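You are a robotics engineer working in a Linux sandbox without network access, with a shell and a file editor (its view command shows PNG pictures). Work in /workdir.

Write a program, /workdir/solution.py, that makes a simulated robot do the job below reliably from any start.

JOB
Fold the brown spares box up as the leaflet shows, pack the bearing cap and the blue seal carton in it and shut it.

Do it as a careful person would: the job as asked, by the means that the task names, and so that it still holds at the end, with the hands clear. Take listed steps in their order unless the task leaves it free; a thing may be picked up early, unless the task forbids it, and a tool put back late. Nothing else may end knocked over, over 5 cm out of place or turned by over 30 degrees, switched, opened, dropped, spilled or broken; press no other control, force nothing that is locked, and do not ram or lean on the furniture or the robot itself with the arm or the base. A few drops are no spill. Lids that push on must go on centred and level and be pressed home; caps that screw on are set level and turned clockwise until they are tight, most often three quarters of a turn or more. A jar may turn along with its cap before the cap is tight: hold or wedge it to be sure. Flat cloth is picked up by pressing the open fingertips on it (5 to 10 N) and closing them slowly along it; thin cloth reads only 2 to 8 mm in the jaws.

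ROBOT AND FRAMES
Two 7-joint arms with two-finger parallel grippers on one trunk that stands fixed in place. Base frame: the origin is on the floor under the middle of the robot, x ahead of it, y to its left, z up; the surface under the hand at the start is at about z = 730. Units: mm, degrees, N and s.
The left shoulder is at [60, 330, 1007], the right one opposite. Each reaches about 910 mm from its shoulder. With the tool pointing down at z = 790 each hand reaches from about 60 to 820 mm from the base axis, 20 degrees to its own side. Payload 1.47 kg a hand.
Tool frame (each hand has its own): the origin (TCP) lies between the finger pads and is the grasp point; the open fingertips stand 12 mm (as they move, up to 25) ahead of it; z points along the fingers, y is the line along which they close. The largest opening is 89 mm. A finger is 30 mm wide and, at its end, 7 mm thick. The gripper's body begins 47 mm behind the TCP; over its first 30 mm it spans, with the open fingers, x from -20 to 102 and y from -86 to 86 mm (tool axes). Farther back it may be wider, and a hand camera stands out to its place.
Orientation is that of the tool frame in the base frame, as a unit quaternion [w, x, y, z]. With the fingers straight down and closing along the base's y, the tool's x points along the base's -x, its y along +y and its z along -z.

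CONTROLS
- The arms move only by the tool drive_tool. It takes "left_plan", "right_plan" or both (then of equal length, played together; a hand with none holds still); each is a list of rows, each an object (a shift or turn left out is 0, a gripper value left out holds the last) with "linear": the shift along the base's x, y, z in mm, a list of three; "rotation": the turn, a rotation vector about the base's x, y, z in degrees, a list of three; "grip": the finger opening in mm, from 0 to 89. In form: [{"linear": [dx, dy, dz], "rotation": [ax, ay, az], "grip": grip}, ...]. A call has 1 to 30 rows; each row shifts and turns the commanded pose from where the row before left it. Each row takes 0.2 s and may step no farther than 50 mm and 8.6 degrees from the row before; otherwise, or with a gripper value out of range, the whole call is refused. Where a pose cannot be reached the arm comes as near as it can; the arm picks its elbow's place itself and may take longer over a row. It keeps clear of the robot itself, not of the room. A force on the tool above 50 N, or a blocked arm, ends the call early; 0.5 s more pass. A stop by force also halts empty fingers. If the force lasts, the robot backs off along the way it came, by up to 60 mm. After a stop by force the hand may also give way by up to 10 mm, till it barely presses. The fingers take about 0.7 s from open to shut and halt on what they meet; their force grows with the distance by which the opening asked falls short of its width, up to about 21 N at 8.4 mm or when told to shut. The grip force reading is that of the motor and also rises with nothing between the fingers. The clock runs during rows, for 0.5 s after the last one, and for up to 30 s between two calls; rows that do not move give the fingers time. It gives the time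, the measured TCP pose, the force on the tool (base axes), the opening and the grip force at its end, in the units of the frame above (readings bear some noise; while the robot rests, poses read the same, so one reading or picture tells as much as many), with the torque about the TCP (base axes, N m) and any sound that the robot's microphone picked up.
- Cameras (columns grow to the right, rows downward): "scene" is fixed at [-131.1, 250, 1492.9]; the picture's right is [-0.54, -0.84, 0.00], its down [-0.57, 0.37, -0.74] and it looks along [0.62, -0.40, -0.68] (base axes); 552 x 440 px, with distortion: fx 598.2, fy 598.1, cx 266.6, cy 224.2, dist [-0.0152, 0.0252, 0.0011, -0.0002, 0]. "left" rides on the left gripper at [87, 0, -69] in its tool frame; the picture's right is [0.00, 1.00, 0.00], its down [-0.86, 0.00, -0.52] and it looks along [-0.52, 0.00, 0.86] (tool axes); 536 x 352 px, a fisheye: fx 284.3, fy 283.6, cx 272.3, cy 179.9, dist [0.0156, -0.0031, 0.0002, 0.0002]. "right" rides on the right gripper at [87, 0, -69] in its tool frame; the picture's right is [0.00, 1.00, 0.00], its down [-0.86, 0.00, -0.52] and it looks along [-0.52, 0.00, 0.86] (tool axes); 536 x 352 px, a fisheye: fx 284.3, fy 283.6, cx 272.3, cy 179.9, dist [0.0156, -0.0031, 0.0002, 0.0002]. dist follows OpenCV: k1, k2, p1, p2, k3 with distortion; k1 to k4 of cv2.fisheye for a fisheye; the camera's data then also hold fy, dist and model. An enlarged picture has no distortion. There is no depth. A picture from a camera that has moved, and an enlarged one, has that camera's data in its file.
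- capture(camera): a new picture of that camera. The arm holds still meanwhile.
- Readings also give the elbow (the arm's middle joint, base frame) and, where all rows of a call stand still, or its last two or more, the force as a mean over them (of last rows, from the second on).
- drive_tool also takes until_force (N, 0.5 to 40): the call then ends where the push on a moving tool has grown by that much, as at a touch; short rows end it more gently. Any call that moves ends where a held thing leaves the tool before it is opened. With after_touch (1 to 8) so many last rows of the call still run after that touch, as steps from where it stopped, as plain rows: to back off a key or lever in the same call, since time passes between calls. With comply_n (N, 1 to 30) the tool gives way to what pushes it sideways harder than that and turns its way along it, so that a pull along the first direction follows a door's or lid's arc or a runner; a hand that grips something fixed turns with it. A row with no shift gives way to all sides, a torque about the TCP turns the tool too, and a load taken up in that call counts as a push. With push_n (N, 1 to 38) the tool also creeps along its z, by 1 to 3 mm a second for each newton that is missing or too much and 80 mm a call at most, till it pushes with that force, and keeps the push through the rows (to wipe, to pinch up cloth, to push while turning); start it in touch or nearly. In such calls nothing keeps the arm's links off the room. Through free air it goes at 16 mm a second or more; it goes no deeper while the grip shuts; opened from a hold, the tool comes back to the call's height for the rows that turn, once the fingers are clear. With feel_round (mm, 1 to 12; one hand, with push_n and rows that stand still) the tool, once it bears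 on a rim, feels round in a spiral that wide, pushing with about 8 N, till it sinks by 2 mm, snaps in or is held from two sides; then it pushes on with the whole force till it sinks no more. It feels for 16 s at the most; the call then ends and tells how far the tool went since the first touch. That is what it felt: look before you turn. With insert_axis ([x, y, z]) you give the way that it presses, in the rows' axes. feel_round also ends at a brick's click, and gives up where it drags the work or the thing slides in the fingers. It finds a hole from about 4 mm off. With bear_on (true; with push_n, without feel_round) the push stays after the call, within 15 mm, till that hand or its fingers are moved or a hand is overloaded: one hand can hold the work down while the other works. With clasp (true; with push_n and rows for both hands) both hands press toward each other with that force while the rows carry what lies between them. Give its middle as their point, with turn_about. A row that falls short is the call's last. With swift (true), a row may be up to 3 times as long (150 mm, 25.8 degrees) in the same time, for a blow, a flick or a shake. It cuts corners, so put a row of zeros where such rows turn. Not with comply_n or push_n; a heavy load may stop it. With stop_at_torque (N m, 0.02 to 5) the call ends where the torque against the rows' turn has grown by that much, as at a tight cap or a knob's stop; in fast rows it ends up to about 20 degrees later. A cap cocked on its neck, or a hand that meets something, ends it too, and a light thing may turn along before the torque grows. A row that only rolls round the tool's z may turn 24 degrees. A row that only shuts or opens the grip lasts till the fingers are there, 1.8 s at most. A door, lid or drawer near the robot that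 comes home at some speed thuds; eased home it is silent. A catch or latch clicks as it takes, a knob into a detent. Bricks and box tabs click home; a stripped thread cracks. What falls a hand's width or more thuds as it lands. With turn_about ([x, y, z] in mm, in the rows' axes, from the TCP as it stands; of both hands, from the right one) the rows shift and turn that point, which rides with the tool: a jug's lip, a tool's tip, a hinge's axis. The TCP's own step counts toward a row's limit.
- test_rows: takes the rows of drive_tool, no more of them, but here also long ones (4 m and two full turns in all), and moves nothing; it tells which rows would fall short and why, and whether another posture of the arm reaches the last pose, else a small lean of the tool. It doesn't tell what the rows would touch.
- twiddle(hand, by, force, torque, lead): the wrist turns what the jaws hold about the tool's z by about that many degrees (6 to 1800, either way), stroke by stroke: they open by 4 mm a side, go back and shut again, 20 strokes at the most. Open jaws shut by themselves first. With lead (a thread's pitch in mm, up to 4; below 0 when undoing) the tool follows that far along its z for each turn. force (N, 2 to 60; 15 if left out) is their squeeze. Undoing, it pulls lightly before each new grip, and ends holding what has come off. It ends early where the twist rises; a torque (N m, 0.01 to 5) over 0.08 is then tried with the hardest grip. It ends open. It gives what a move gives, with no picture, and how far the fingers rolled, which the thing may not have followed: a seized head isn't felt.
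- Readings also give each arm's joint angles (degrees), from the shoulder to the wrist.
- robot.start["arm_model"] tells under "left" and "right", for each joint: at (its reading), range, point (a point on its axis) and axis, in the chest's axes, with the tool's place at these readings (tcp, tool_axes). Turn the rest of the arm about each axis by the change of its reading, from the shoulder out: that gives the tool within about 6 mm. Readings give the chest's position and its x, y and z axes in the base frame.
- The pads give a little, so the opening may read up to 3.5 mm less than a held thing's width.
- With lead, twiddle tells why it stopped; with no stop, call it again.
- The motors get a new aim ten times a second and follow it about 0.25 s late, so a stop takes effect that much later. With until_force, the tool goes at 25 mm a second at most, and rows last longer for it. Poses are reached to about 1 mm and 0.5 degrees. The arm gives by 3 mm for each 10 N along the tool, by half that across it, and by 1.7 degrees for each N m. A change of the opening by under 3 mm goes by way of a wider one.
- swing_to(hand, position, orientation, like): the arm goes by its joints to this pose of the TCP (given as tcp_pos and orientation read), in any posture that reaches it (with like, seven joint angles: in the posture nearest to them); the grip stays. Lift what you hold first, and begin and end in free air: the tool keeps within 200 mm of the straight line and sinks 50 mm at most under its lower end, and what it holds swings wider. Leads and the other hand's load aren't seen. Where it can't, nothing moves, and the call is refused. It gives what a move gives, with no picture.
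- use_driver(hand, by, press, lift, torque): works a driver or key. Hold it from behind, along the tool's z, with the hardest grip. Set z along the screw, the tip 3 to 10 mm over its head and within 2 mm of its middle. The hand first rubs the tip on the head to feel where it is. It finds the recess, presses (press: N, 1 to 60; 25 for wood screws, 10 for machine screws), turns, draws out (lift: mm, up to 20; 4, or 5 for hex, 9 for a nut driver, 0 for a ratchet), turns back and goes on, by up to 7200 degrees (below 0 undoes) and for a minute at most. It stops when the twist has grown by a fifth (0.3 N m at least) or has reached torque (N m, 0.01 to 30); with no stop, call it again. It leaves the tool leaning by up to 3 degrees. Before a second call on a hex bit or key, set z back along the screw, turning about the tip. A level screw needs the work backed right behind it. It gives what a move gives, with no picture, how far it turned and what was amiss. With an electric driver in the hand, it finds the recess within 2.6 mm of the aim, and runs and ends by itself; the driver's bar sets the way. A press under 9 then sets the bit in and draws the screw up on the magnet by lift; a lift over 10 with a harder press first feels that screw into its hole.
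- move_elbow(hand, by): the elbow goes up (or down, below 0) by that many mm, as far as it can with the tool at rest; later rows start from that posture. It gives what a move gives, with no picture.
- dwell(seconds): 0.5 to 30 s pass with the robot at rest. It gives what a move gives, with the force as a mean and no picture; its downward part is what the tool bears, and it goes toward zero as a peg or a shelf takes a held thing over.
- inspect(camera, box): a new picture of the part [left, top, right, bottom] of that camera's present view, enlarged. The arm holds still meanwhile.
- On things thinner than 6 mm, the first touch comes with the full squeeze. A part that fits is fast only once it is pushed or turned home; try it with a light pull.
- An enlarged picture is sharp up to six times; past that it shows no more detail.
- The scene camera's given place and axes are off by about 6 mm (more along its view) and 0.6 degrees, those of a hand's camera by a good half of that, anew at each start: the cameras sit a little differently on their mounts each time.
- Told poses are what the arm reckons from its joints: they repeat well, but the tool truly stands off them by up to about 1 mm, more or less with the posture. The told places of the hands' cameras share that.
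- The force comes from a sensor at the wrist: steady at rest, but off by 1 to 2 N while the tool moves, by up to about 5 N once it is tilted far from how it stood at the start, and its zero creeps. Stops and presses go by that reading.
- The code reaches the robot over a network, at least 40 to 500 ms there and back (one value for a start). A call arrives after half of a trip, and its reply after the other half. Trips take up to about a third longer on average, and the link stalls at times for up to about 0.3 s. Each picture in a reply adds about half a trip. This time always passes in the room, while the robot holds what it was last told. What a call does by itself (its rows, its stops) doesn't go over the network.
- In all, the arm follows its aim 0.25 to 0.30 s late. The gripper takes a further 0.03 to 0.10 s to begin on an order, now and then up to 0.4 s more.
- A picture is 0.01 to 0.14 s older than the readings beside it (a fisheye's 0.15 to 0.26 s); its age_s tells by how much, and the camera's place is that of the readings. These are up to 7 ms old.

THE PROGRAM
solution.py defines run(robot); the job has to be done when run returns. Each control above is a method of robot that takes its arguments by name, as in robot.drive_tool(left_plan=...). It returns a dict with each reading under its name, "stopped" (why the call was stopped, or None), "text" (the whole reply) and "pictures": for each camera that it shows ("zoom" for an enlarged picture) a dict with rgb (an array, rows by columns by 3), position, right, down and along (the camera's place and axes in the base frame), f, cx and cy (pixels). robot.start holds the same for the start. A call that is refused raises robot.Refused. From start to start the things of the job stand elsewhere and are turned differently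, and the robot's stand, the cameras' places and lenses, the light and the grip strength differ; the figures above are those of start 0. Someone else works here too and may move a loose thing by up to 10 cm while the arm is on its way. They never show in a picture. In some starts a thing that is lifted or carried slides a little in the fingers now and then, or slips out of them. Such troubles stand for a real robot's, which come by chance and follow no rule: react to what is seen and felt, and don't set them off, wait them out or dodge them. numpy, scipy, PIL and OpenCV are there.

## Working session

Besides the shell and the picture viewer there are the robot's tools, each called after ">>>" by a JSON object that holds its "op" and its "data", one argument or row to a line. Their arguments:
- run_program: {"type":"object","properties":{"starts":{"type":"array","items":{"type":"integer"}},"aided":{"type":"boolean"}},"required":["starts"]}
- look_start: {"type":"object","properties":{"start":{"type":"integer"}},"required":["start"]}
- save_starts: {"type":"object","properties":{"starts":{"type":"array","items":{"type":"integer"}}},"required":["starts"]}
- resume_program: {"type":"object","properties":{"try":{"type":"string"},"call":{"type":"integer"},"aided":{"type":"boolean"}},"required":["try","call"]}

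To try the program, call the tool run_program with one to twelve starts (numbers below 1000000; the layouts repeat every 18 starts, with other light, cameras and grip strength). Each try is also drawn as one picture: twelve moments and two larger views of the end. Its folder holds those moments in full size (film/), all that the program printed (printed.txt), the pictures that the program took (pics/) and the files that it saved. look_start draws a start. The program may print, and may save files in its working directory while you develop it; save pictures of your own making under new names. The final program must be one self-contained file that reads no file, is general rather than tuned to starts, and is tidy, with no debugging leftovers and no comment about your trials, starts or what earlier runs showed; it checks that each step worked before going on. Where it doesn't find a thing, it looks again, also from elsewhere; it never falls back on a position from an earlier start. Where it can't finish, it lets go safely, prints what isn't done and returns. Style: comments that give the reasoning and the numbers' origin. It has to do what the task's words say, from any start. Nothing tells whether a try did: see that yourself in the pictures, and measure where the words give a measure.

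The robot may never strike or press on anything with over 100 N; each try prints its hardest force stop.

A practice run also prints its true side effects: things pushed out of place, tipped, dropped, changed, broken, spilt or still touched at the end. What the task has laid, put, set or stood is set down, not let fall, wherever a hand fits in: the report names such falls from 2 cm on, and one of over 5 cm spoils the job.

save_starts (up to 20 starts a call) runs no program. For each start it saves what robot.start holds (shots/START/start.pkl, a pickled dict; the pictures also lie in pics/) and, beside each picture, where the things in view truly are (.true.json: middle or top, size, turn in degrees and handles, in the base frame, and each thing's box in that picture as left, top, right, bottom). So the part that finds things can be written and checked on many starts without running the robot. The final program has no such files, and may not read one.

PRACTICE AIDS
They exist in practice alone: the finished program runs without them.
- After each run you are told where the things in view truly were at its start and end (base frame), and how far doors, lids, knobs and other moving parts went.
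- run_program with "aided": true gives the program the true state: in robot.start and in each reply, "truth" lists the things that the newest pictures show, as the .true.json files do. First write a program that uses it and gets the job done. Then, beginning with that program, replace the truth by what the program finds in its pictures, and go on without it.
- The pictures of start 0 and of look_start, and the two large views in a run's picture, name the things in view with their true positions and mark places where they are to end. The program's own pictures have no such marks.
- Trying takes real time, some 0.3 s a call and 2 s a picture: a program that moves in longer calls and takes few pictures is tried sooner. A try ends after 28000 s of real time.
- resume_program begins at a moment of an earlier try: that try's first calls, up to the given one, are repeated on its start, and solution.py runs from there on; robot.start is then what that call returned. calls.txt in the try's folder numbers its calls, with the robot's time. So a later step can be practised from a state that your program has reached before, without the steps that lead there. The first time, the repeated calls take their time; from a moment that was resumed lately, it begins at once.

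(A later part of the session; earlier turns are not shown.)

```bash
cd /workdir && cat src/e_job.py
```

```text
# ---------------------------------------------------------------------------------------------
# The job
# ---------------------------------------------------------------------------------------------
def looking_down(frame, x, y, height, grip, azimuth=0):
    """Waypoint that puts a hand's camera above this place, looking straight down."""
    return frame.pose([x, y, height], tool(azimuth, CAMERA_TILT, azimuth + 180), CAMERA_AT, grip)


BENDS = {'side': (155, 2), 'flap': (146, 0.5), 'wing': (157, 0.5)}


class Job:
    def __init__(self, robot):
        readings = dict(robot.start)
        self.left, self.right = Hand(robot, 'left', readings), Hand(robot, 'right', readings)
        self.hands = {'left': self.left, 'right': self.right}
        self.box = self.planner = self.held = None
        self.items, self.folded, self.packed, self.shut = {}, [], [], False

    # ----- finding things ---------------------------------------------------------------------
    def survey(self):
        """Find the blank, calibrate both cameras on its creases and map the bench."""
        for hand in sorted(self.hands.values(), key=lambda hand: abs(hand.aim[0][1])):
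            hand.swing(*looking_down(WORLD, 560, 220 * hand.sign, 470, None)[:2])
        lines = box_lines([])
        for _ in range(3):
            high = {name: [] for name in self.hands}
            # What the open fingers hide in the first picture shows in the second.
            for x, grip in ((560, 89), (440, 0)):
                for name, hand in self.hands.items():
                    hand.hover(looking_down(WORLD, x, 220 * hand.sign, 470, grip))
                    high[name].append(hand.look())
            self.box = max((search_creases(views, []) for views in high.values()), key=lambda found: found[0])[1]
            views = {name: [] for name in self.hands}
            # Seen from two sides, an offset of the camera parts from an offset of the blank.
            for hand, other in ((self.left, self.right), (self.right, self.left)):
                self.stand_by(other)
                y = 30 if hand is self.left else -120
                for place, azimuth in (((-50, y), 0), ((0, y + 70 * hand.sign), 90 * hand.sign)):
                    hand.hover(self.box.pose([*place, 170], tool(azimuth), TIPS, 0))
                    views[hand.name].append(hand.look())
            fits = [fit_box(view, self.box, lines) for seen in views.values() for view in seen]
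            if all(agree.min() >= 4 for _, agree in fits):
                break
            self.stand_by(self.right)
        else:
            raise Trouble('the blank was not found')
        self.box, mounts = calibrate({name: views[name] + high[name] for name in views}, self.box, lines)
        for name, hand in self.hands.items():
            hand.mount = mounts[name]
            for view in high[name]:
                view.mount = mounts[name]
        high = high['left'] + high['right']
        for name in ITEMS:
            found = find_item(high, name, self.box)
            if found:
                self.items[name] = found
        self.planner = Planner(Bench(high, self.box, self.items.values()), self.items)

    def stand_by(self, hand, box=None):
        """Up and off to the hand's own end of the box."""
        hand.rise(130)
        y = 230 if hand is self.left else -340
        hand.hover((box or self.box).pose([0, y, 230], tool(70 * hand.sign), TIPS, 0))

    def locate(self, hand):
        """Correct the box's pose by a look from beside the holding hand."""
        y = 110 if hand is self.left else -290 if self.held == 'lid' else -150
        lines = box_lines(self.folded)
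        hand.rise(110)
        for z in (150, 260, 200):
            hand.hover(self.box.pose([0, y, z], tool(80 * hand.sign), TIPS, 0))
            view = hand.look()
            box, agree = fit_box(view, self.box, lines)
            if agree.min() < 3 or agree.sum() < 12:         # someone may have moved it
                box, agree = fit_box(view, search_creases([view], self.folded)[1], lines)
            if agree.min() >= 3 and agree.sum() >= 12:
                self.box = box
                return view
        raise Trouble('the box was lost from sight')

    def find(self, name):
        """Look for an item with the left hand: where it last was, then round the box."""
        places = [self.box.child(x, y) for x, y in ((60, 150), (0, 300), (200, 50), (0, -50))]
        if name in self.items:
            places.insert(0, self.items[name])
        self.left.rise(130)
        for place in places:
            self.left.hover(looking_down(WORLD, place.x - 30, place.y, 330, 89))
            found = find_item([self.left.look()], name, self.box)
            if found:
                self.items[name] = found
                return found
        raise Trouble(f'the {name} was not found')

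    # ----- getting ready for a step -----------------------------------------------------------
    def let_go(self):
        for hand in self.hands.values():
            if hand.bearing:
                hand.rise(110)
        self.held = None

    def hold(self, name):
        if self.held != name:
            self.let_go()
            hand, place, _ = HOLDS[name]
            self.stand_by(self.left if hand == 'right' else self.right)
            hand = self.hands[hand]
            hand.rise(110)
            above, near = (self.box.pose([*place, z], holding_tool(name), HEEL, 0) for z in (110, 10))
            hand.hover(above)
            hand.move([above, near], step=25)
            hand.bear_down(28)          # at a friction of 0.5 this holds against the scoop's 8 N
            self.held = name

    def slide_box(self, steps):
        """Pinch a standing side and slide the box to where the next steps are within reach."""
        sides = [s for s in (1, -1) if ('side', s) in self.folded]
        side = max(sides, key=lambda s: self.planner.suits(self.box, ('handle', s)))
        goal = self.planner.better_place(self.box, self.folded, steps, side)
        if goal is None or self.planner.suits(goal, steps[0]) < self.planner.suits(self.box, steps[0]) + 5:
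            return
        self.let_go()
        self.stand_by(self.left, max(self.box, goal, key=lambda frame: frame.y))
        self.locate(self.right)
        start, hand = np.array(list(self.box)), self.right

        def handle(t, z, grip):
            return Frame(*(start + t * (np.array(list(goal)) - start))).pose([103 * side, -20, z], tool(-90), TIPS, grip)

        hand.move([handle(0, 110, 44), handle(0, 20, 44)], step=30)
        if not 1 < hand.grip(0) < 8:
            raise Trouble('the side is not between the fingers')
        hand.move([handle(t, 20, 0) for t in np.linspace(0.1, 1, 10)], step=15)
        self.box = goal
        hand.grip(44)
        hand.rise(110)

    def make_ready(self, steps):
        """Bring the box within reach, hold it down and see where it then lies."""
        name = hold_for(steps[0])
        holder, place, _ = HOLDS[name]
        worker = self.left if holder == 'right' else self.right
        for _ in range(3):
            if self.folded and self.planner.suits(self.box, steps[0]) < 0:
                self.slide_box(steps)
            self.hold(name)
            self.locate(worker)
            if np.hypot(*(self.hands[holder].at(self.box, HEEL)[:2] - place)) < 16:
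                return worker
            self.let_go()
        raise Trouble('the box does not stay where it is seen')

    # ----- folding ----------------------------------------------------------------------------
    def scoop(self, panel, radius, chain=False):
        """Get a flat panel's edge onto the outer finger's pad and raise it by 40 degrees.

        The finger is too thick to go under the card.  So one corner of the pad is pressed against
        the edge and lifts it by friction, while the hand rolls till the other corner is back on
        the bench; a small twist then brings that corner under the edge.  Returns the hand's pose
        as a function of the panel's angle."""
        hand, frame, edge = self.hands[panel.hand], panel.frame(self.box), -panel.length
        first, second = panel.corner(-PAD_HALF), panel.corner(PAD_HALF)
        square, rolled = panel.rotation(5, 3.2, 4.5), panel.rotation(-13, 6.2, 4.5)
        level = second - [0, 0, (rolled @ (second - first))[2] / rolled[2, 2]]      # as high as `first`
        y0 = panel.along - PAD_HALF * panel.camera
        y1 = y0 + (rolled @ (level - first))[1]

        def at(x, z):
            return frame.pose([x, y0, z], square, first, SCOOP_OPENING)

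        def load():
            return (hand.force() - free) @ frame.axes

        def swept(angle, opening=SCOOP_OPENING):
            # The squeeze fades as the panel comes to lie on the pad; past upright the tip takes over.
            bite = (np.interp(angle, [10, 25, 50], [squeeze, squeeze + 4, 18]) if chain
                    else np.interp(angle, [20, 35, 60], [squeeze, squeeze * 0.7, 2]))
            over, early = np.interp(angle, [85, 110], [0, 1]), np.interp(angle, [25, 60], [1, 0])
            r = radius - bite - 5 * over
            p = [met + radius - r * cosd(angle) - 1.5 * over * sind(angle), y1,
                 bench + r * sind(angle) + sag * np.interp(angle, [20, 50], [1, 0]) + 1.5 * over * (1 - cosd(angle))]
            lean = np.interp(angle, [8, 20, 60, 90], [10, SCOOP_LEAN, SCOOP_LEAN, 0])
            spot = level + over * (second - level) + panel.corner(PAD_HALF, opening) - second
            return frame.pose(p, panel.rotation(-13 * early, lean, -4.5 * early), spot, opening)

        hand.hover(at(edge + 9, 110))
        hand.move([at(edge + 9, 110), at(edge + 9, 9)], step=30)
        free = hand.force()
        if not hand.touch([0, 0, -10], 2):
            raise Trouble('the panel is not under the finger')
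        top = hand.at(frame, first)[2]
        for _ in range(5):
            hand.move([at(edge - 6, top + 4), at(edge - 6, top + 1)])
            # Where the edge overhangs the bench there is nothing to touch.
            bench = hand.at(frame, first)[2] if hand.touch([0, 0, -4.5], 2) else top - 2.5
            if bench > top - 1.3:                   # still on the card
                edge -= 4
                continue
            # Half a millimetre higher the corner rides over the edge, so it slides pressed on the bench.
            hand.move([at(edge - 6, bench - 1), at(edge + 7, bench - 1)], step=3)
            aim = edge + 7 + (8 + load()[0]) / 1.2          # for 8 N, at the finger's 1.2 N/mm
            hand.move([at(aim, bench - 1)])
            met = hand.at(frame, first + [0, panel.corner(0, hand.opening())[1] - first[1], 0])[0] - 1
            squeeze = aim - met
            # The arm bends under that load and moves the corner up or down: aim off by as much.
            sag = bench - 1 + load()[2] / 3 - hand.at(frame, first)[2]
            roll = [(7.5, y0, rolled, first), (7.5, y0, panel.rotation(-13, 6.2, 0), first),
                    (7.5, y1, panel.rotation(-13, 6.2, -4.5), level), (12, y1, panel.rotation(-13, 10.2, -4.5), level)]
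            way = [frame.pose([met + squeeze + z * z / 2 / radius, y, bench + z + sag], rotation, spot)
                   for z, y, rotation, spot in roll]
            way += [swept(a) for a in [np.degrees(19 / radius)] + [15, 20] * chain + [30, 40]]
            hand.move(way, step=2.5, spin=4)
            if np.hypot(load()[0], load()[2]) > 2:  # the crease pushes back with 3 to 7 N
                return swept, load
            hand.move([at(edge - 6, 30)])
        raise Trouble('the panel did not come up')

    def fold_panel(self, step, furthest, seconds):
        """A crease keeps only about 0.6 of its bend, so the panel goes over well past upright."""
        panel = PANELS[step]
        hand, aim = self.hands[panel.hand], furthest + 4
        swept, load = self.scoop(panel, panel.length)
        hand.move([swept(a, np.interp(a, [50, 120], [SCOOP_OPENING, 25])) for a in np.linspace(48, aim, 17)])
        for _ in range(4):                          # the arm gives under the load: make that up
            hand.wait(seconds)
            x, _, z = hand.at(panel.frame(self.box), panel.corner(0, hand.opening()))
            short = furthest - np.degrees(np.arctan2(z - PIVOT_Z - CARD / 2, -x))
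            if short < 2:
                break
            aim += short
            hand.move([swept(aim, 25)])
        pressed = np.hypot(load()[0], load()[2])
        # The jaws open on the way back, or the inner finger would pull the panel out again.
        hand.move([swept(a, np.interp(a, [70, 120], [42, 25])) for a in np.linspace(aim, 62, 10)[1:]])
        hand.rise(110)
        if pressed < 1.5:
            raise Trouble('the panel slid off the finger')

    def fold_ears(self, hand, end):
        """Sweep both ears of one end inward with the shut fingers, 36 mm from their creases."""
        rotation = tool(EAR_CAMERA * end)
        axes = rotation[:2, :2]
        for side in (-1, 1):
            def at(angle, gap=0, z=14):
                along = np.array([-side * sind(angle), end * cosd(angle)])
                out = np.array([side * cosd(angle), end * sind(angle)])
                corner = axes @ (np.clip(2.5 * out @ axes, -1, 1) * [16, 13])      # half the shut fingers' section
                p = [103 * side, EAR_Y * end] + 36 * along + (CARD / 2 + gap) * out + corner
                return self.box.pose([*p, z], rotation, TIPS, 0)

            hand.move([at(-40, 8, 100), at(-40, 8)], step=30)      # an ear splays out by up to 25 degrees
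            hand.move([at(a) for a in np.linspace(-40, 160, 17)])
            hand.wait(2)
            hand.move([at(a) for a in np.linspace(160, 85, 6)] + [at(85, 0, 100)])

    def right_sides(self):
        """Folding the ears leans the sides out again; stand them up so the front wall clears the ears."""
        rotation = tool(EAR_CAMERA)
        half = np.abs(rotation[0, :2]) @ [PAD_HALF, 12]
        for side in (1, -1):
            def at(gap, z):
                return self.box.pose([side * (SIDE_X + half + gap), 60, z], rotation, TIPS, 0)

            self.left.move([at(28, 100), at(28, 38)], step=30)
            self.left.move([at(-1.5, 38), at(14, 38)], step=8)
            self.left.move([at(21, 100)])

    def roll_front_wall(self):
        """Raise the front wall, roll its inner half over the ears and squeeze its tabs home."""
        hand, panel = self.left, PANELS['front']
        self.right_sides()
        self.scoop(panel, FRONT_EDGE - WALL_Y, chain=True)

        def pad(finger, y, z, lean, opening):
            """The tip of the outer (1) or the inner (-1) finger at this place."""
            return self.box.pose([0, y, z], tool(0, lean, 90), [0, -finger * opening / 2, tip_z(opening)], opening)

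        def inner(wall, bend, distance):
            """The inner wall's outer face, this far from the fold, at these angles of wall and fold."""
            y, z = arc(*arc(WALL_Y, PIVOT_Z, ROLL_Y - WALL_Y, wall), distance, wall + bend)
            return arc(y, z, CARD / 2, wall + bend - 90)

        # The outer pad bends both outer creases and lets them spring back: the inner wall then
        # stands about upright, 130 mm from the middle.
        way = [pad(1, *arc(WALL_Y, PIVOT_Z, 91, a), lean, opening) for a, lean, opening in zip(
            np.linspace(50, 93, 7), np.maximum(np.linspace(20, -4, 7), 0), np.linspace(75, 34, 7))]
        way += [pad(1, *arc(92, RIM_Z, 40, a), 0, 30) for a in (114, 126, 138, 150, 162)]
        hand.move(way[:7], step=15)
        hand.move(way[7:], step=15)
        hand.move(way[::-1][1:-2] + [pad(1, 152, 120, 20, 60), pad(1, 158, 120, 20, 0)], step=25)
        # Shut fingers lay it over the ears.  Then they rub outward along it, which draws the wall
        # upright and brings them to a known place on it.
        way = [pad(-1, 158, 74, 20, 0)]
        for wall, bend, lean in ((50, 35, 18), (60, 44, 14), (68, 54, 10), (75, 66, 6), (80, 78, 3), (83, 90, 0), (85, 102, 0)):
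            y, z = inner(wall, bend, 36)
            way.append(pad(-1, y + 6, z, lean, 0))
        hand.move(way[:4], step=15)
        hand.move(way[4:6], step=15)
        hand.move(way[6:], step=15)
        hand.move([pad(-1, 44, 46, 0, 0)], step=8)
        hand.move([pad(-1, 43, 62, 0, 0)], step=8)
        # The inner finger stays on it while the outer one opens over the rim and backs the wall.
        way = [pad(-1, 43, 62, 0, opening) for opening in range(6, 67, 6)]
        way += [pad(-1, 43, 61, 24, opening) for opening in (66, 59, 52)]
        hand.move(way, step=15)
        way = []
        for angle, lean in ((180, 22), (192, 18), (202, 16), (213, 12), (225, 8)):
            y, z = arc(80, 53, 38, angle)
            way.append(pad(-1, y, z, lean, (90.5 - y) / cosd(lean)))
        hand.move(way[:3], step=15)
        hand.move(way[3:] + [pad(-1, 58, 23, 4, 32), pad(1, 89, 20, 0, 30)], step=15)
        # The tabs scrape over the floor, so they are pushed low down, and by the arm too if they stick.
        hand.move([pad(1, 89, 7, 0, opening) for opening in (34, 26, 20, 14, 8)])
        for lift in (0, 1, 2, 3):
            hand.move([pad(1, 85 + 2.5 * lift, 7 + 1.5 * lift, 0, 0)])
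            thickness = hand.grip(0)
            if thickness < 10.5:                    # wall, ear and inner wall: three cards
                break
        hand.move([pad(1, 95, 9, 0, 26), pad(1, 95, 70, 0, 26)])
        hand.move([self.box.pose([0, 77, 62], tool(0), TIPS, 0)])
        hand.touch([0, 0, -12], 15)
        hand.wait(1)
        hand.rise(110)
        if not 6 < thickness < 12.5:
            raise Trouble('the front wall is not locked')

    def lid_pusher(self, angle, radius):
        """Shut fingers behind the lid, on a circle about the back wall's lower crease."""
        lean = np.interp(angle, [10, 50, 90], [35, 30, 10])
        return self.box.pose([0, *arc(-WALL_Y, PIVOT_Z, radius, 180 - angle)], tool(0, lean, -90), TIPS, 0)

    def lid_closer(self, angle, radius):
        """Shut fingers on the lid, while it stands open by this angle on the upright back wall."""
        y, z = arc(-WALL_Y, 52.4, radius, angle)
        return self.box.pose([0, y - 2.5 * sind(angle), z + 2.5 * cosd(angle)], tool(0, 10, -90), TIPS, 0)

    def raise_lid(self):
        """Lift the lid by its flap so that it stays off the bench, then bend both creases from behind."""
        hand = self.right

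        def by_flap(angle, grip, up=14):
            y, z = arc(-WALL_Y, PIVOT_Z, -FLAP_Y - WALL_Y, 180 - angle)
            return self.box.pose([0, y + up * sind(angle), z + up * cosd(angle)], tool(0, 0.75 * angle, 90), TIPS, grip)

        hand.hover(by_flap(0, 80, 100))
        hand.move([by_flap(0, 80, 100), by_flap(0, 80)], step=30)
        if not 1 < hand.grip(0) < 8:
            raise Trouble('the flap is not between the fingers')
        hand.move([by_flap(a, 0) for a in [*np.linspace(4, 52, 10), *np.linspace(45, 22, 4)]])
        hand.grip(70)
        hand.shift(self.box.axes @ [0, 10, 70])
        hand.move([self.box.pose([0, y, z], tool(0, lean, -90), TIPS, 0)
                   for y, z, lean in ((-345, 170, 20), (-345, 8, 35), (-293, 8, 35))], step=30)
        hand.move([self.lid_pusher(a, 200) for a in np.linspace(5, 50, 9)]
                  + [self.lid_pusher(a, 190) for a in np.linspace(56, 86, 6)]
                  + [self.lid_closer(a, 135) for a in np.linspace(90, 55, 6)])
        hand.move([self.lid_closer(a, 135) for a in np.linspace(65, 105, 5)]
                  + [self.lid_pusher(a, 190) for a in np.linspace(72, 40, 6)])
        hand.move([self.box.pose([0, -310, 140], tool(0, 20, -90), TIPS, 0)])
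        hand.rise(230)

    def fold(self, step, worker):
        kind, sign = split(step)
        if kind == 'ears':
            self.fold_ears(worker, sign)
        elif kind == 'front':
            self.roll_front_wall()
        elif kind == 'back':
            self.raise_lid()
        else:
            self.fold_panel(step, *BENDS[kind])

    # ----- packing ----------------------------------------------------------------------------
    def best_grasp(self, name, item):
        """The tool's rotation at the item and at its place in the box: as upright as reach allows."""
        options = []
        for azimuth in range(0, 360, 180 if name == 'bearing cap' else 90):
            for lean in range(-24, 25, 6):          # along the pads, which then still lie flat on the item
                for tilt in (-10, -5, 0, 5, 10):
                    rotation = tool(azimuth, lean, azimuth) @ turn([tilt, 0, 0])
                    pick = [item.pose([0, 0, z], rotation, TIPS) for z in (8, 80)]
                    place = self.box.child(*PLACES[name], 90 - azimuth)
                    put = [place.pose([0, 0, z], rotation, TIPS) for z in (8, 80)]
                    spare = min(reach_margin('left', tcp, r) for tcp, r, _ in pick + put)
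                    cost = abs(lean) + 3 * abs(tilt) + abs(wrist_roll('left', *pick[0][:2]) - 30) / 30
                    options.append((cost - 5 * min(spare - 3, 0), rotation, place))
        return min(options, key=lambda option: option[0])[1:]

    def in_box(self, name):
        """Whether the item lies on the floor of the box, clear of where the wings and the flap go."""
        length, width, _ = ITEMS[name]
        corners = self.box.local(self.items[name].point([[x * length / 2, y * width / 2, 0] for x in (-1, 1) for y in (-1, 1)]))
        return bool((np.abs(corners[:, :2]) < [88, 68]).all())

    def pack(self, name):
        hand, width = self.left, ITEMS[name][1]
        item = self.find(name)
        for _ in range(4):                          # until it lies still under the hand
            rotation, place = self.best_grasp(name, item)
            hand.hover(item.pose([0, 0, 85], rotation, TIPS, 89))
            seen = find_item([hand.look()], name, self.box, near=item) or self.find(name)
            moved, item = np.linalg.norm(seen.origin - item.origin), seen
            self.items[name] = item
            if moved < 10:
                break
        rotation, place = self.best_grasp(name, item)
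        low = 6 + np.abs(rotation[2, :2]) @ [PAD_HALF, width / 2 + 14]     # keeps a leaning tip off the bench
        hand.move([item.pose([0, 0, z], rotation, TIPS, width + 24) for z in (85, 40)], step=25)
        if hand.move([item.pose([0, 0, low], rotation, TIPS)], step=5, until_force=8):
            raise Trouble(f'a finger came down on the {name}')
        if abs(hand.grip(0) - width) > 7:
            raise Trouble(f'the {name} is not between the fingers')
        hand.carrying = True
        clear = low + RIM_Z + 14
        hand.move([item.pose([0, 0, clear], rotation, TIPS)], step=20)
        hand.hover(place.pose([0, 0, clear], rotation, TIPS))
        if abs(hand.opening() - width) > 7:
            raise Slipped(f'the {name} slipped out of the fingers')
        hand.move([place.pose([0, 0, z], rotation, TIPS) for z in (clear, low + 28)], step=15)
        hand.touch([0, 0, -30], 3)
        hand.carrying = False
        hand.grip(width + 16)
        hand.rise(110)

    def pack_all(self):
        self.let_go()
        self.stand_by(self.right)
        for name in ITEMS:
            for _ in range(5):
                self.locate(self.left)
                try:
                    self.pack(name)
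                    self.items[name] = self.box.child(*PLACES[name])
                    self.find(name)
                    if self.in_box(name):
                        self.packed.append(name)
                        break
                except Trouble as trouble:
                    print('Trying again:', trouble)
                    self.get_clear()
            else:
                raise Trouble(f'the {name} is not in the box')

    # ----- shutting ---------------------------------------------------------------------------
    def shut_lid(self):
        """The left fingers hold the box by its front wall while the lid comes over, then tuck the
        flap in.  The wings' slanted edges lead themselves in."""
        left, right = self.left, self.right
        self.locate(left)

        def tucker(y, z):
            return self.box.pose([0, y, z], tool(90, 20, 90), [-PAD_HALF, 0, 25], 0)

        left.move([tucker(74, 110), tucker(74, 66)], step=25)
        left.bear_down(12)
        right.hover(self.box.pose([0, -310, 230], tool(0, 20, -90), TIPS, 0))
        right.move([self.box.pose([0, -310, 100], tool(0, 30, -90), TIPS, 0)]
                   + [self.lid_pusher(a, 190) for a in np.linspace(25, 86, 10)])
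        right.move([self.lid_closer(a, np.interp(a, [42, 90], [110, 135])) for a in (80, 70, 60, 54)])
        for a in (48,42):
            if right.move([self.lid_closer(a, np.interp(a, [42, 90], [110, 135]))], until_force=8): raise Trouble('jam')
        left.rise(68)
        left.move([tucker(110, 68)])
        for a in (35,30,25,19): right.move([self.lid_closer(a, 110)])
        left.move([tucker(70, 68)], step=8)
        right.move([self.lid_closer(a, 110) for a in (16, 12)])
        left.move([tucker(100, 68)], step=8)
        self.stand_by(left)
        right.move([self.lid_closer(a, 110) for a in (9, 6, 3)])
        right.move([self.lid_closer(a, 110) for a in (1,)])
        right.move([self.lid_closer(a, 110) for a in (-2,)])
        right.wait(3)
        right.move([self.lid_closer(a, 110) for a in (-4,)])
        right.wait(3)
        right.move([self.lid_closer(a, 110) for a in (2,)])
        right.move([self.lid_closer(a, 110) for a in (5, 10, 20)])
        right.rise(130)
        right.wait(20)
        self.shut = True

    # ----- all of it --------------------------------------------------------------------------
    def get_clear(self):
        """Open whatever pinches, set nothing down from a height, and lift both hands."""
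        for hand in self.hands.values():
            hand.aim, hand.carrying = hand.aim if hand.bearing else hand.pose(), False
            if not hand.bearing and 1 < hand.opening() < 60:
                hand.grip(hand.opening() + 20)
        for hand in sorted(self.hands.values(), key=lambda hand: hand.bearing):
            hand.rise(130)
        self.held = None

    def do_all(self):
        self.survey()
        first = max((1, -1), key=lambda s: self.planner.suits(self.box, ('side', s)))
        steps = [('side', first), ('side', -first), ('ears', -1), ('ears', 1), 'front',
                 'flap', ('wing', 1), ('wing', -1), 'back']
        while steps := [step for step in steps if step not in self.folded]:
            for tries_left in (2, 1, 0):
                try:
                    self.fold(steps[0], self.make_ready(steps))
                    break
                except Trouble as trouble:
                    if not tries_left:
                        raise
                    print('Trying again:', trouble)
                    self.get_clear()
            self.folded.append(steps[0])
        self.pack_all()
        self.shut_lid()
        self.stand_by(self.right)


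def run(robot):
    job = Job(robot)
    try:
        job.do_all()
        print('The box is folded, packed and shut.')
    except (Trouble, robot.Refused) as trouble:
        print(f'Not finished: {trouble}.  Folded: {job.folded}; packed: {job.packed}; the lid is not shut.')
        try:
            job.get_clear()
        except (Trouble, robot.Refused) as trouble:
            print(f'The hands are not clear: {trouble}.')
```

```bash
cd /workdir && cat src/b_vision.py
```

```text
# ---------------------------------------------------------------------------------------------
# Seeing
# ---------------------------------------------------------------------------------------------
class View:
    """A picture of a hand's camera.  `mount` corrects the told camera: shift (mm), turn (deg)."""

    def __init__(self, picture, mount=np.zeros(6)):
        self.picture = picture
        self.log = np.log(picture['rgb'].astype(np.float32) + 4)
        self.mount = mount

    def camera(self, mount=None):
        mount = self.mount if mount is None else mount
        axes = np.array([self.picture[k] for k in ('right', 'down', 'along')], float).T
        return np.array(self.picture['position']) + axes @ mount[:3], axes @ turn(mount[3:])

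    def pixels(self, points, mount=None):
        position, axes = self.camera(mount)
        d = (points - position) @ axes
        radius = np.maximum(np.hypot(d[..., 0], d[..., 1]), 1e-9)
        angle = np.arctan2(radius, d[..., 2])
        scale = angle * np.polyval([*self.picture['dist'][::-1], 1], angle ** 2) / radius
        return np.stack([self.picture['f'] * scale * d[..., 0] + self.picture['cx'],
                         self.picture['fy'] * scale * d[..., 1] + self.picture['cy']], -1)

    def sample(self, points):
        """Log colours at these points of the room; NaN outside the picture."""
        uv = self.pixels(points).astype(np.float32).reshape(points.shape[0], -1, 2)
        out = cv2.remap(self.log, uv[..., 0], uv[..., 1], cv2.INTER_LINEAR,
                        borderMode=cv2.BORDER_CONSTANT, borderValue=(np.nan,) * 3)
        return out.reshape(points.shape)


def grid(frame, xs, ys, z):
    x, y = np.meshgrid(xs, ys, indexing='ij')
    return frame.point(np.stack([x, y, np.full(x.shape, float(z))], -1))


def brown(log):
    """Where log colours are those of card or bench, whatever the camera's colour cast."""
    with np.errstate(invalid='ignore'):
        red, yellow = log[..., 0] - log[..., 1], log[..., 1] - log[..., 2]
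        return (red > 0.0) & (red + yellow > 0.3) & (log[..., 1] > np.log(40))


# A crease is a dark line about 5 mm wide; the two of the rolled wall merge to one of 12 mm.
# Each entry: the part whose folding hides it, its two ends and its width.
CREASES = [('back', (-100, -WALL_Y), (100, -WALL_Y), 5), ('back', (-95, LID_Y), (95, LID_Y), 5),
           ('flap', (-90, FLAP_Y), (90, FLAP_Y), 5),
           ('front', (-34, WALL_Y), (34, WALL_Y), 5),
           ('front', (-98, (ROLL_Y + INNER_Y) / 2), (98, (ROLL_Y + INNER_Y) / 2), 12)]
for _s in (1, -1):
    CREASES += [(('side', _s), (_s * SIDE_X, -78), (_s * SIDE_X, 78), 5),
                (('side', _s), (_s * 110, EAR_Y), (_s * 150, EAR_Y), 5),
                (('side', _s), (_s * 110, -EAR_Y), (_s * 150, -EAR_Y), 5),
                ('front', (_s * 81, WALL_Y), (_s * 99, WALL_Y), 5),
                (('wing', _s), (_s * WING_X, -294), (_s * WING_X, -146), 5)]


def box_lines(folded):
    """The lines by which the box is found at this stage: (end, end, width)."""
    hidden = {*folded, *(('flap', ('wing', 1), ('wing', -1)) if 'back' in folded else ())}
    lines = [((*a, CARD), (*b, CARD), width) for part, a, b, width in CREASES if part not in hidden]
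    return lines


def search_creases(views, folded):
    """Coarse pose of the box anywhere on the bench: the best match of the creases still flat."""
    step, half = 2.0, 620
    line = np.arange(-half, half, step)
    tops = []
    for view in views:
        log = view.sample(grid(WORLD, 520 + line, -150 + line, CARD))
        known = ndimage.binary_erosion(brown(log), iterations=4)
        tops.append((np.nan_to_num(log.mean(-1)), known.astype(np.float32)))
    best = (-np.inf, None)
    for yaw in np.arange(-70, 71, 1.5):
        frame = Frame(520, -150, yaw)
        warp = cv2.getRotationMatrix2D((half / step,) * 2, -yaw, 1)
        dark, count = np.zeros((2, len(line), len(line)), np.float32), 0
        for grey, known in tops:
            grey, known = (cv2.warpAffine(a, warp, a.shape) for a in (grey, known))
            count = count + known
            for axis in (0, 1):
                smooth = cv2.blur(cv2.GaussianBlur(grey, (0, 0), 1.0), (5, 1) if axis == 0 else (1, 5))
                sides = np.roll(smooth, 4, axis) + np.roll(smooth, -4, axis)
                dark[axis] += known * np.clip(sides / 2 - smooth, -0.06, 0.06)
        dark /= np.maximum(count, 1)
        score = 0
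        for part, a, b, _ in CREASES:
            if part not in folded:
                n = int(np.hypot(b[0] - a[0], b[1] - a[1]) / step)
                axis = 0 if a[0] == b[0] else 1
                total = cv2.boxFilter(dark[axis], -1, (n, 1) if axis == 0 else (1, n), normalize=False)
                score = score + np.roll(total, [-int(round((p + q) / 2 / step)) for p, q in zip(a, b)], (0, 1))
        i, j = np.unravel_index(np.argmax(score), score.shape)
        if score[i, j] * step > best[0]:
            best = (score[i, j] * step, frame.child(line[i], line[j]))
    return best


class Sighting:
    """Short pieces of the box's lines, with how strongly a view shows each at offsets across it."""

    STEP = 0.5

    def __init__(self, view, frame, lines, reach):
        self.view, self.frame = view, frame
        self.offsets = np.arange(-reach - 14, reach + 14.1, self.STEP)
        middles, normals, responses = [], [], []
        for a, b, width in lines:
            a, b = np.array(a, float), np.array(b, float)
            length = np.linalg.norm(b - a)
            along = (b - a) / length
            normal = np.array([-along[1], along[0], 0])
            count = max(1, round(length / 26))
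            for t in (np.arange(count) + 0.5) * length / count:
                run = np.linspace(-0.5, 0.5, 20) * length / count
                patch = a + (t + run)[:, None, None] * along + self.offsets[:, None] * normal
                middles.append(a + t * along)
                normals.append(normal)
                responses.append(self._response(view.sample(frame.point(patch)), width))
        self.middles, self.normals, self.responses = np.array(middles), np.array(normals), np.array(responses)

    def _response(self, log, width):
        """Depth of a dark line of this width, or for width 0 the height of a step of either sign."""
        grey = np.nan_to_num(log.mean(-1)).mean(0)
        gap = round((width / 2 + 3.5 if width else 2) / self.STEP)
        smooth = ndimage.gaussian_filter1d(grey, (width / 4 if width else 0.7) / self.STEP)
        before, after = np.roll(smooth, gap), np.roll(smooth, -gap)
        strength = (before + after) / 2 - smooth - np.abs(before - after) / 4 if width else np.abs(before - after)
        clear = ndimage.minimum_filter1d(brown(log).mean(0) > 0.6, 2 * gap + 5, mode='constant')
        return np.where(clear, strength, 0)

    def across(self, dx, dy, dyaw):
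        """Each piece's offset if the box stood moved by this much."""
        dx, dy, a = (np.asarray(v, float)[..., None] for v in (dx, dy, np.radians(dyaw)))
        x, y = self.middles[:, 0], self.middles[:, 1]
        return (dx - a * y) * self.normals[:, 0] + (dy + a * x) * self.normals[:, 1]

    def best_shift(self, reach):
        """The pose within reach that puts most pieces on a line; single strong lines count little."""
        line = np.arange(-reach, reach + 0.1, 1.0)
        dx, dy, dyaw = np.meshgrid(line, line, np.linspace(-1, 1, 21) * reach / 4, indexing='ij')
        index = np.rint((self.across(dx, dy, dyaw) - self.offsets[0]) / self.STEP).astype(int)
        index = np.clip(index, 0, len(self.offsets) - 1)
        score = np.tanh(self.responses / 0.08)[np.arange(len(self.middles)), index].sum(-1)
        best = np.unravel_index(np.argmax(score), score.shape)
        return self.frame.child(dx[best], dy[best], dyaw[best])

    def marks(self):
        """For the pieces seen within 3 mm of their place: the ray (camera axes), the piece and its normal."""
        near = np.abs(self.offsets) <= 3
        peaks = np.argmax(self.responses[:, near], 1)
        seen = (self.responses[:, near].max(1) > 0.03) & (peaks > 0) & (peaks < near.sum() - 1)
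        points = self.frame.point(self.middles + self.offsets[near][peaks][:, None] * self.normals)
        position, axes = self.view.camera()
        return ((points - position) @ axes)[seen], self.middles[seen], self.normals[seen]


def mark_errors(view, marks, frame, mount=None):
    """How far across its line each mark's ray meets the box (mm)."""
    rays, middles, normals = marks
    position, axes = view.camera(mount)
    rays = rays @ axes.T
    hits = position + rays * ((BENCH_Z + middles[:, 2] - position[2]) / rays[:, 2])[:, None]
    return ((frame.local(hits) - middles) * normals).sum(1)


def fit_box(view, guess, lines, reach=14):
    """The box's pose near `guess`, and the number of pieces that agree with it in x and in y."""
    frame = Sighting(view, guess, lines, reach).best_shift(reach)
    for _ in range(2):
        marks = Sighting(view, frame, lines, 3).marks()
        start = np.array(list(frame))
        # The weak pull toward the start only settles directions in which no line was seen.
        errors = lambda p: np.r_[mark_errors(view, marks, Frame(*p)), 0.05 * (p - start)]
        frame = Frame(*least_squares(errors, start, loss='cauchy', f_scale=0.8).x)
    agree = np.abs(mark_errors(view, marks, frame)) < 1.5
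    return frame, np.abs(marks[2][agree, :2]).sum(0)


def calibrate(views, guess, lines):
    """Fit the flat blank and the mounts of both cameras together.  views: {hand: [View, ...]}."""
    marks = [(k, view, Sighting(view, fit_box(view, guess, lines)[0], lines, 3).marks())
             for k, hand in enumerate(views) for view in views[hand]]
    spread = np.tile([2.5, 2.5, 2.5, 0.35, 0.35, 0.35], len(views))     # the stated mounting errors

    def errors(p):
        return np.concatenate([mark_errors(view, m, Frame(*p[:3]), p[3 + 6 * k:9 + 6 * k])
                               for k, view, m in marks] + [p[3:] / spread])

    p = least_squares(errors, np.r_[list(guess), np.zeros(len(spread))], loss='soft_l1').x
    return Frame(*p[:3]), {hand: p[3 + 6 * k:9 + 6 * k] for k, hand in enumerate(views)}


def card_colour(view, frame):
    """Log colour of the card in this view; colours are judged against it, not against fixed values."""
    log = view.sample(grid(frame, np.arange(-250, 250, 5), np.arange(-300, 350, 5), CARD))
    return np.median(log[brown(log)], 0)


def tints(log, card):
    """Redness, yellowness and brightness, each as a log ratio to the card's."""
    d = cv2.GaussianBlur(log, (3, 3), 0) - card
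    return d[..., 0] - d[..., 1], d[..., 1] - d[..., 2], d[..., 1]


class Bench:
    """The bench's front edge, and how far each place on it is from anything that stands there."""

    STEP = 3.0
    XS, YS = np.arange(100, 950, STEP), np.arange(-800, 560, STEP)

    def __init__(self, views, box, items):
        bare = np.zeros((len(self.XS), len(self.YS)), bool)
        for view in views:
            red, yellow, light = tints(view.sample(grid(WORLD, self.XS, self.YS, 0)), card_colour(view, box))
            with np.errstate(invalid='ignore'):
                bare |= (np.abs(red) < 0.1) & (np.abs(yellow) < 0.13) & (light > -0.5)
        labels, _ = ndimage.label(ndimage.binary_opening(bare, iterations=2))
        bare = labels == np.argmax(np.bincount(labels[labels > 0]))
        # The blank may overhang and the fingers hide stretches, hence a fit that ignores outliers.
        seen = bare.any(0)
        first, ys = self.XS[bare.argmax(0)[seen]] - self.STEP / 2, self.YS[seen]
        self.edge = least_squares(lambda p: p[0] + p[1] * ys - first, [np.median(first), 0],
                                  loss='cauchy', f_scale=3).x
        points = grid(WORLD, self.XS, self.YS, 0)
        taken = ~bare & (self.support(points) > 12)
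        for item in items:                          # these may be moved, so they are kept apart
            taken &= np.linalg.norm(points - item.origin, axis=-1) > 52
        self.distance = ndimage.distance_transform_edt(~ndimage.binary_opening(taken)) * self.STEP

    def support(self, points):
        """How far points lie behind the front edge."""
        return points[..., 0] - self.edge[0] - self.edge[1] * points[..., 1]

    def room(self, points):
        i = np.clip(np.rint((points[..., 0] - self.XS[0]) / self.STEP), 0, len(self.XS) - 1).astype(int)
        j = np.clip(np.rint((points[..., 1] - self.YS[0]) / self.STEP), 0, len(self.YS) - 1).astype(int)
        return self.distance[i, j]


# Length, width and height of the two items.
ITEMS = {'bearing cap': (80, 24, 24), 'seal carton': (45, 45, 22)}


def item_blobs(view, name, box, near):
    """Blobs of the item's colour that lie on bare bench or card, each with how ill it fits its shape."""
    length, width, height = ITEMS[name]
    step, xs, ys = 1.2, np.arange(150, 900, 1.2), np.arange(-750, 520, 1.2)
    if near is not None:
        step, xs, ys = 0.7, near.x + np.arange(-160, 160, 0.7), near.y + np.arange(-160, 160, 0.7)
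    # Halfway up, the sides that show beyond the top leave the outline's middle where it is.
    log = view.sample(grid(WORLD, xs, ys, height / 2))
    red, yellow, light = tints(log, card_colour(view, box))
    with np.errstate(invalid='ignore'):
        bare = (np.abs(red + yellow) < 0.25) & (light > -1.2)
        if name == 'seal carton':                   # blue is 1.15 less warm than card, grey 0.5
            mask = (red + yellow < -0.8) & (light > -1.3)
        else:
            mask = (np.abs(red + yellow + 0.5) < 0.25) & (light > -0.9)
    size = np.ones((round(4 / step),) * 2)
    mask = ndimage.binary_closing(mask, size, iterations=2)
    mask = ndimage.binary_opening(ndimage.binary_fill_holes(mask), size, iterations=2)
    for contour in cv2.findContours(mask.astype(np.uint8), cv2.RETR_EXTERNAL, cv2.CHAIN_APPROX_NONE)[0]:
        (j, i), (a, b), angle = cv2.minAreaRect(contour)
        fill = cv2.contourArea(contour) / max(a * b, 1)
        misfit = max(abs(max(a, b) * step - length - 3) / 16, abs(min(a, b) * step - width - 4) / 14, (1 - fill) / 0.4)
        if misfit < 1:
            ring = np.zeros(mask.shape, np.uint8)
            cv2.polylines(ring, [cv2.boxPoints(((j, i), (a + 16 / step, b + 16 / step), angle)).astype(np.int32)], True, 1)
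            if bare[ring > 0].mean() > 0.6:
                yield misfit, Frame(xs[0] + i * step, ys[0] + j * step, 90 - angle if a > b else -angle)


def find_item(views, name, box, near=None):
    """The item's frame (x along its length), or None."""
    blobs = [blob for view in views for blob in item_blobs(view, name, box, near)]
    return min(blobs, key=lambda blob: blob[0])[1] if blobs else None
```

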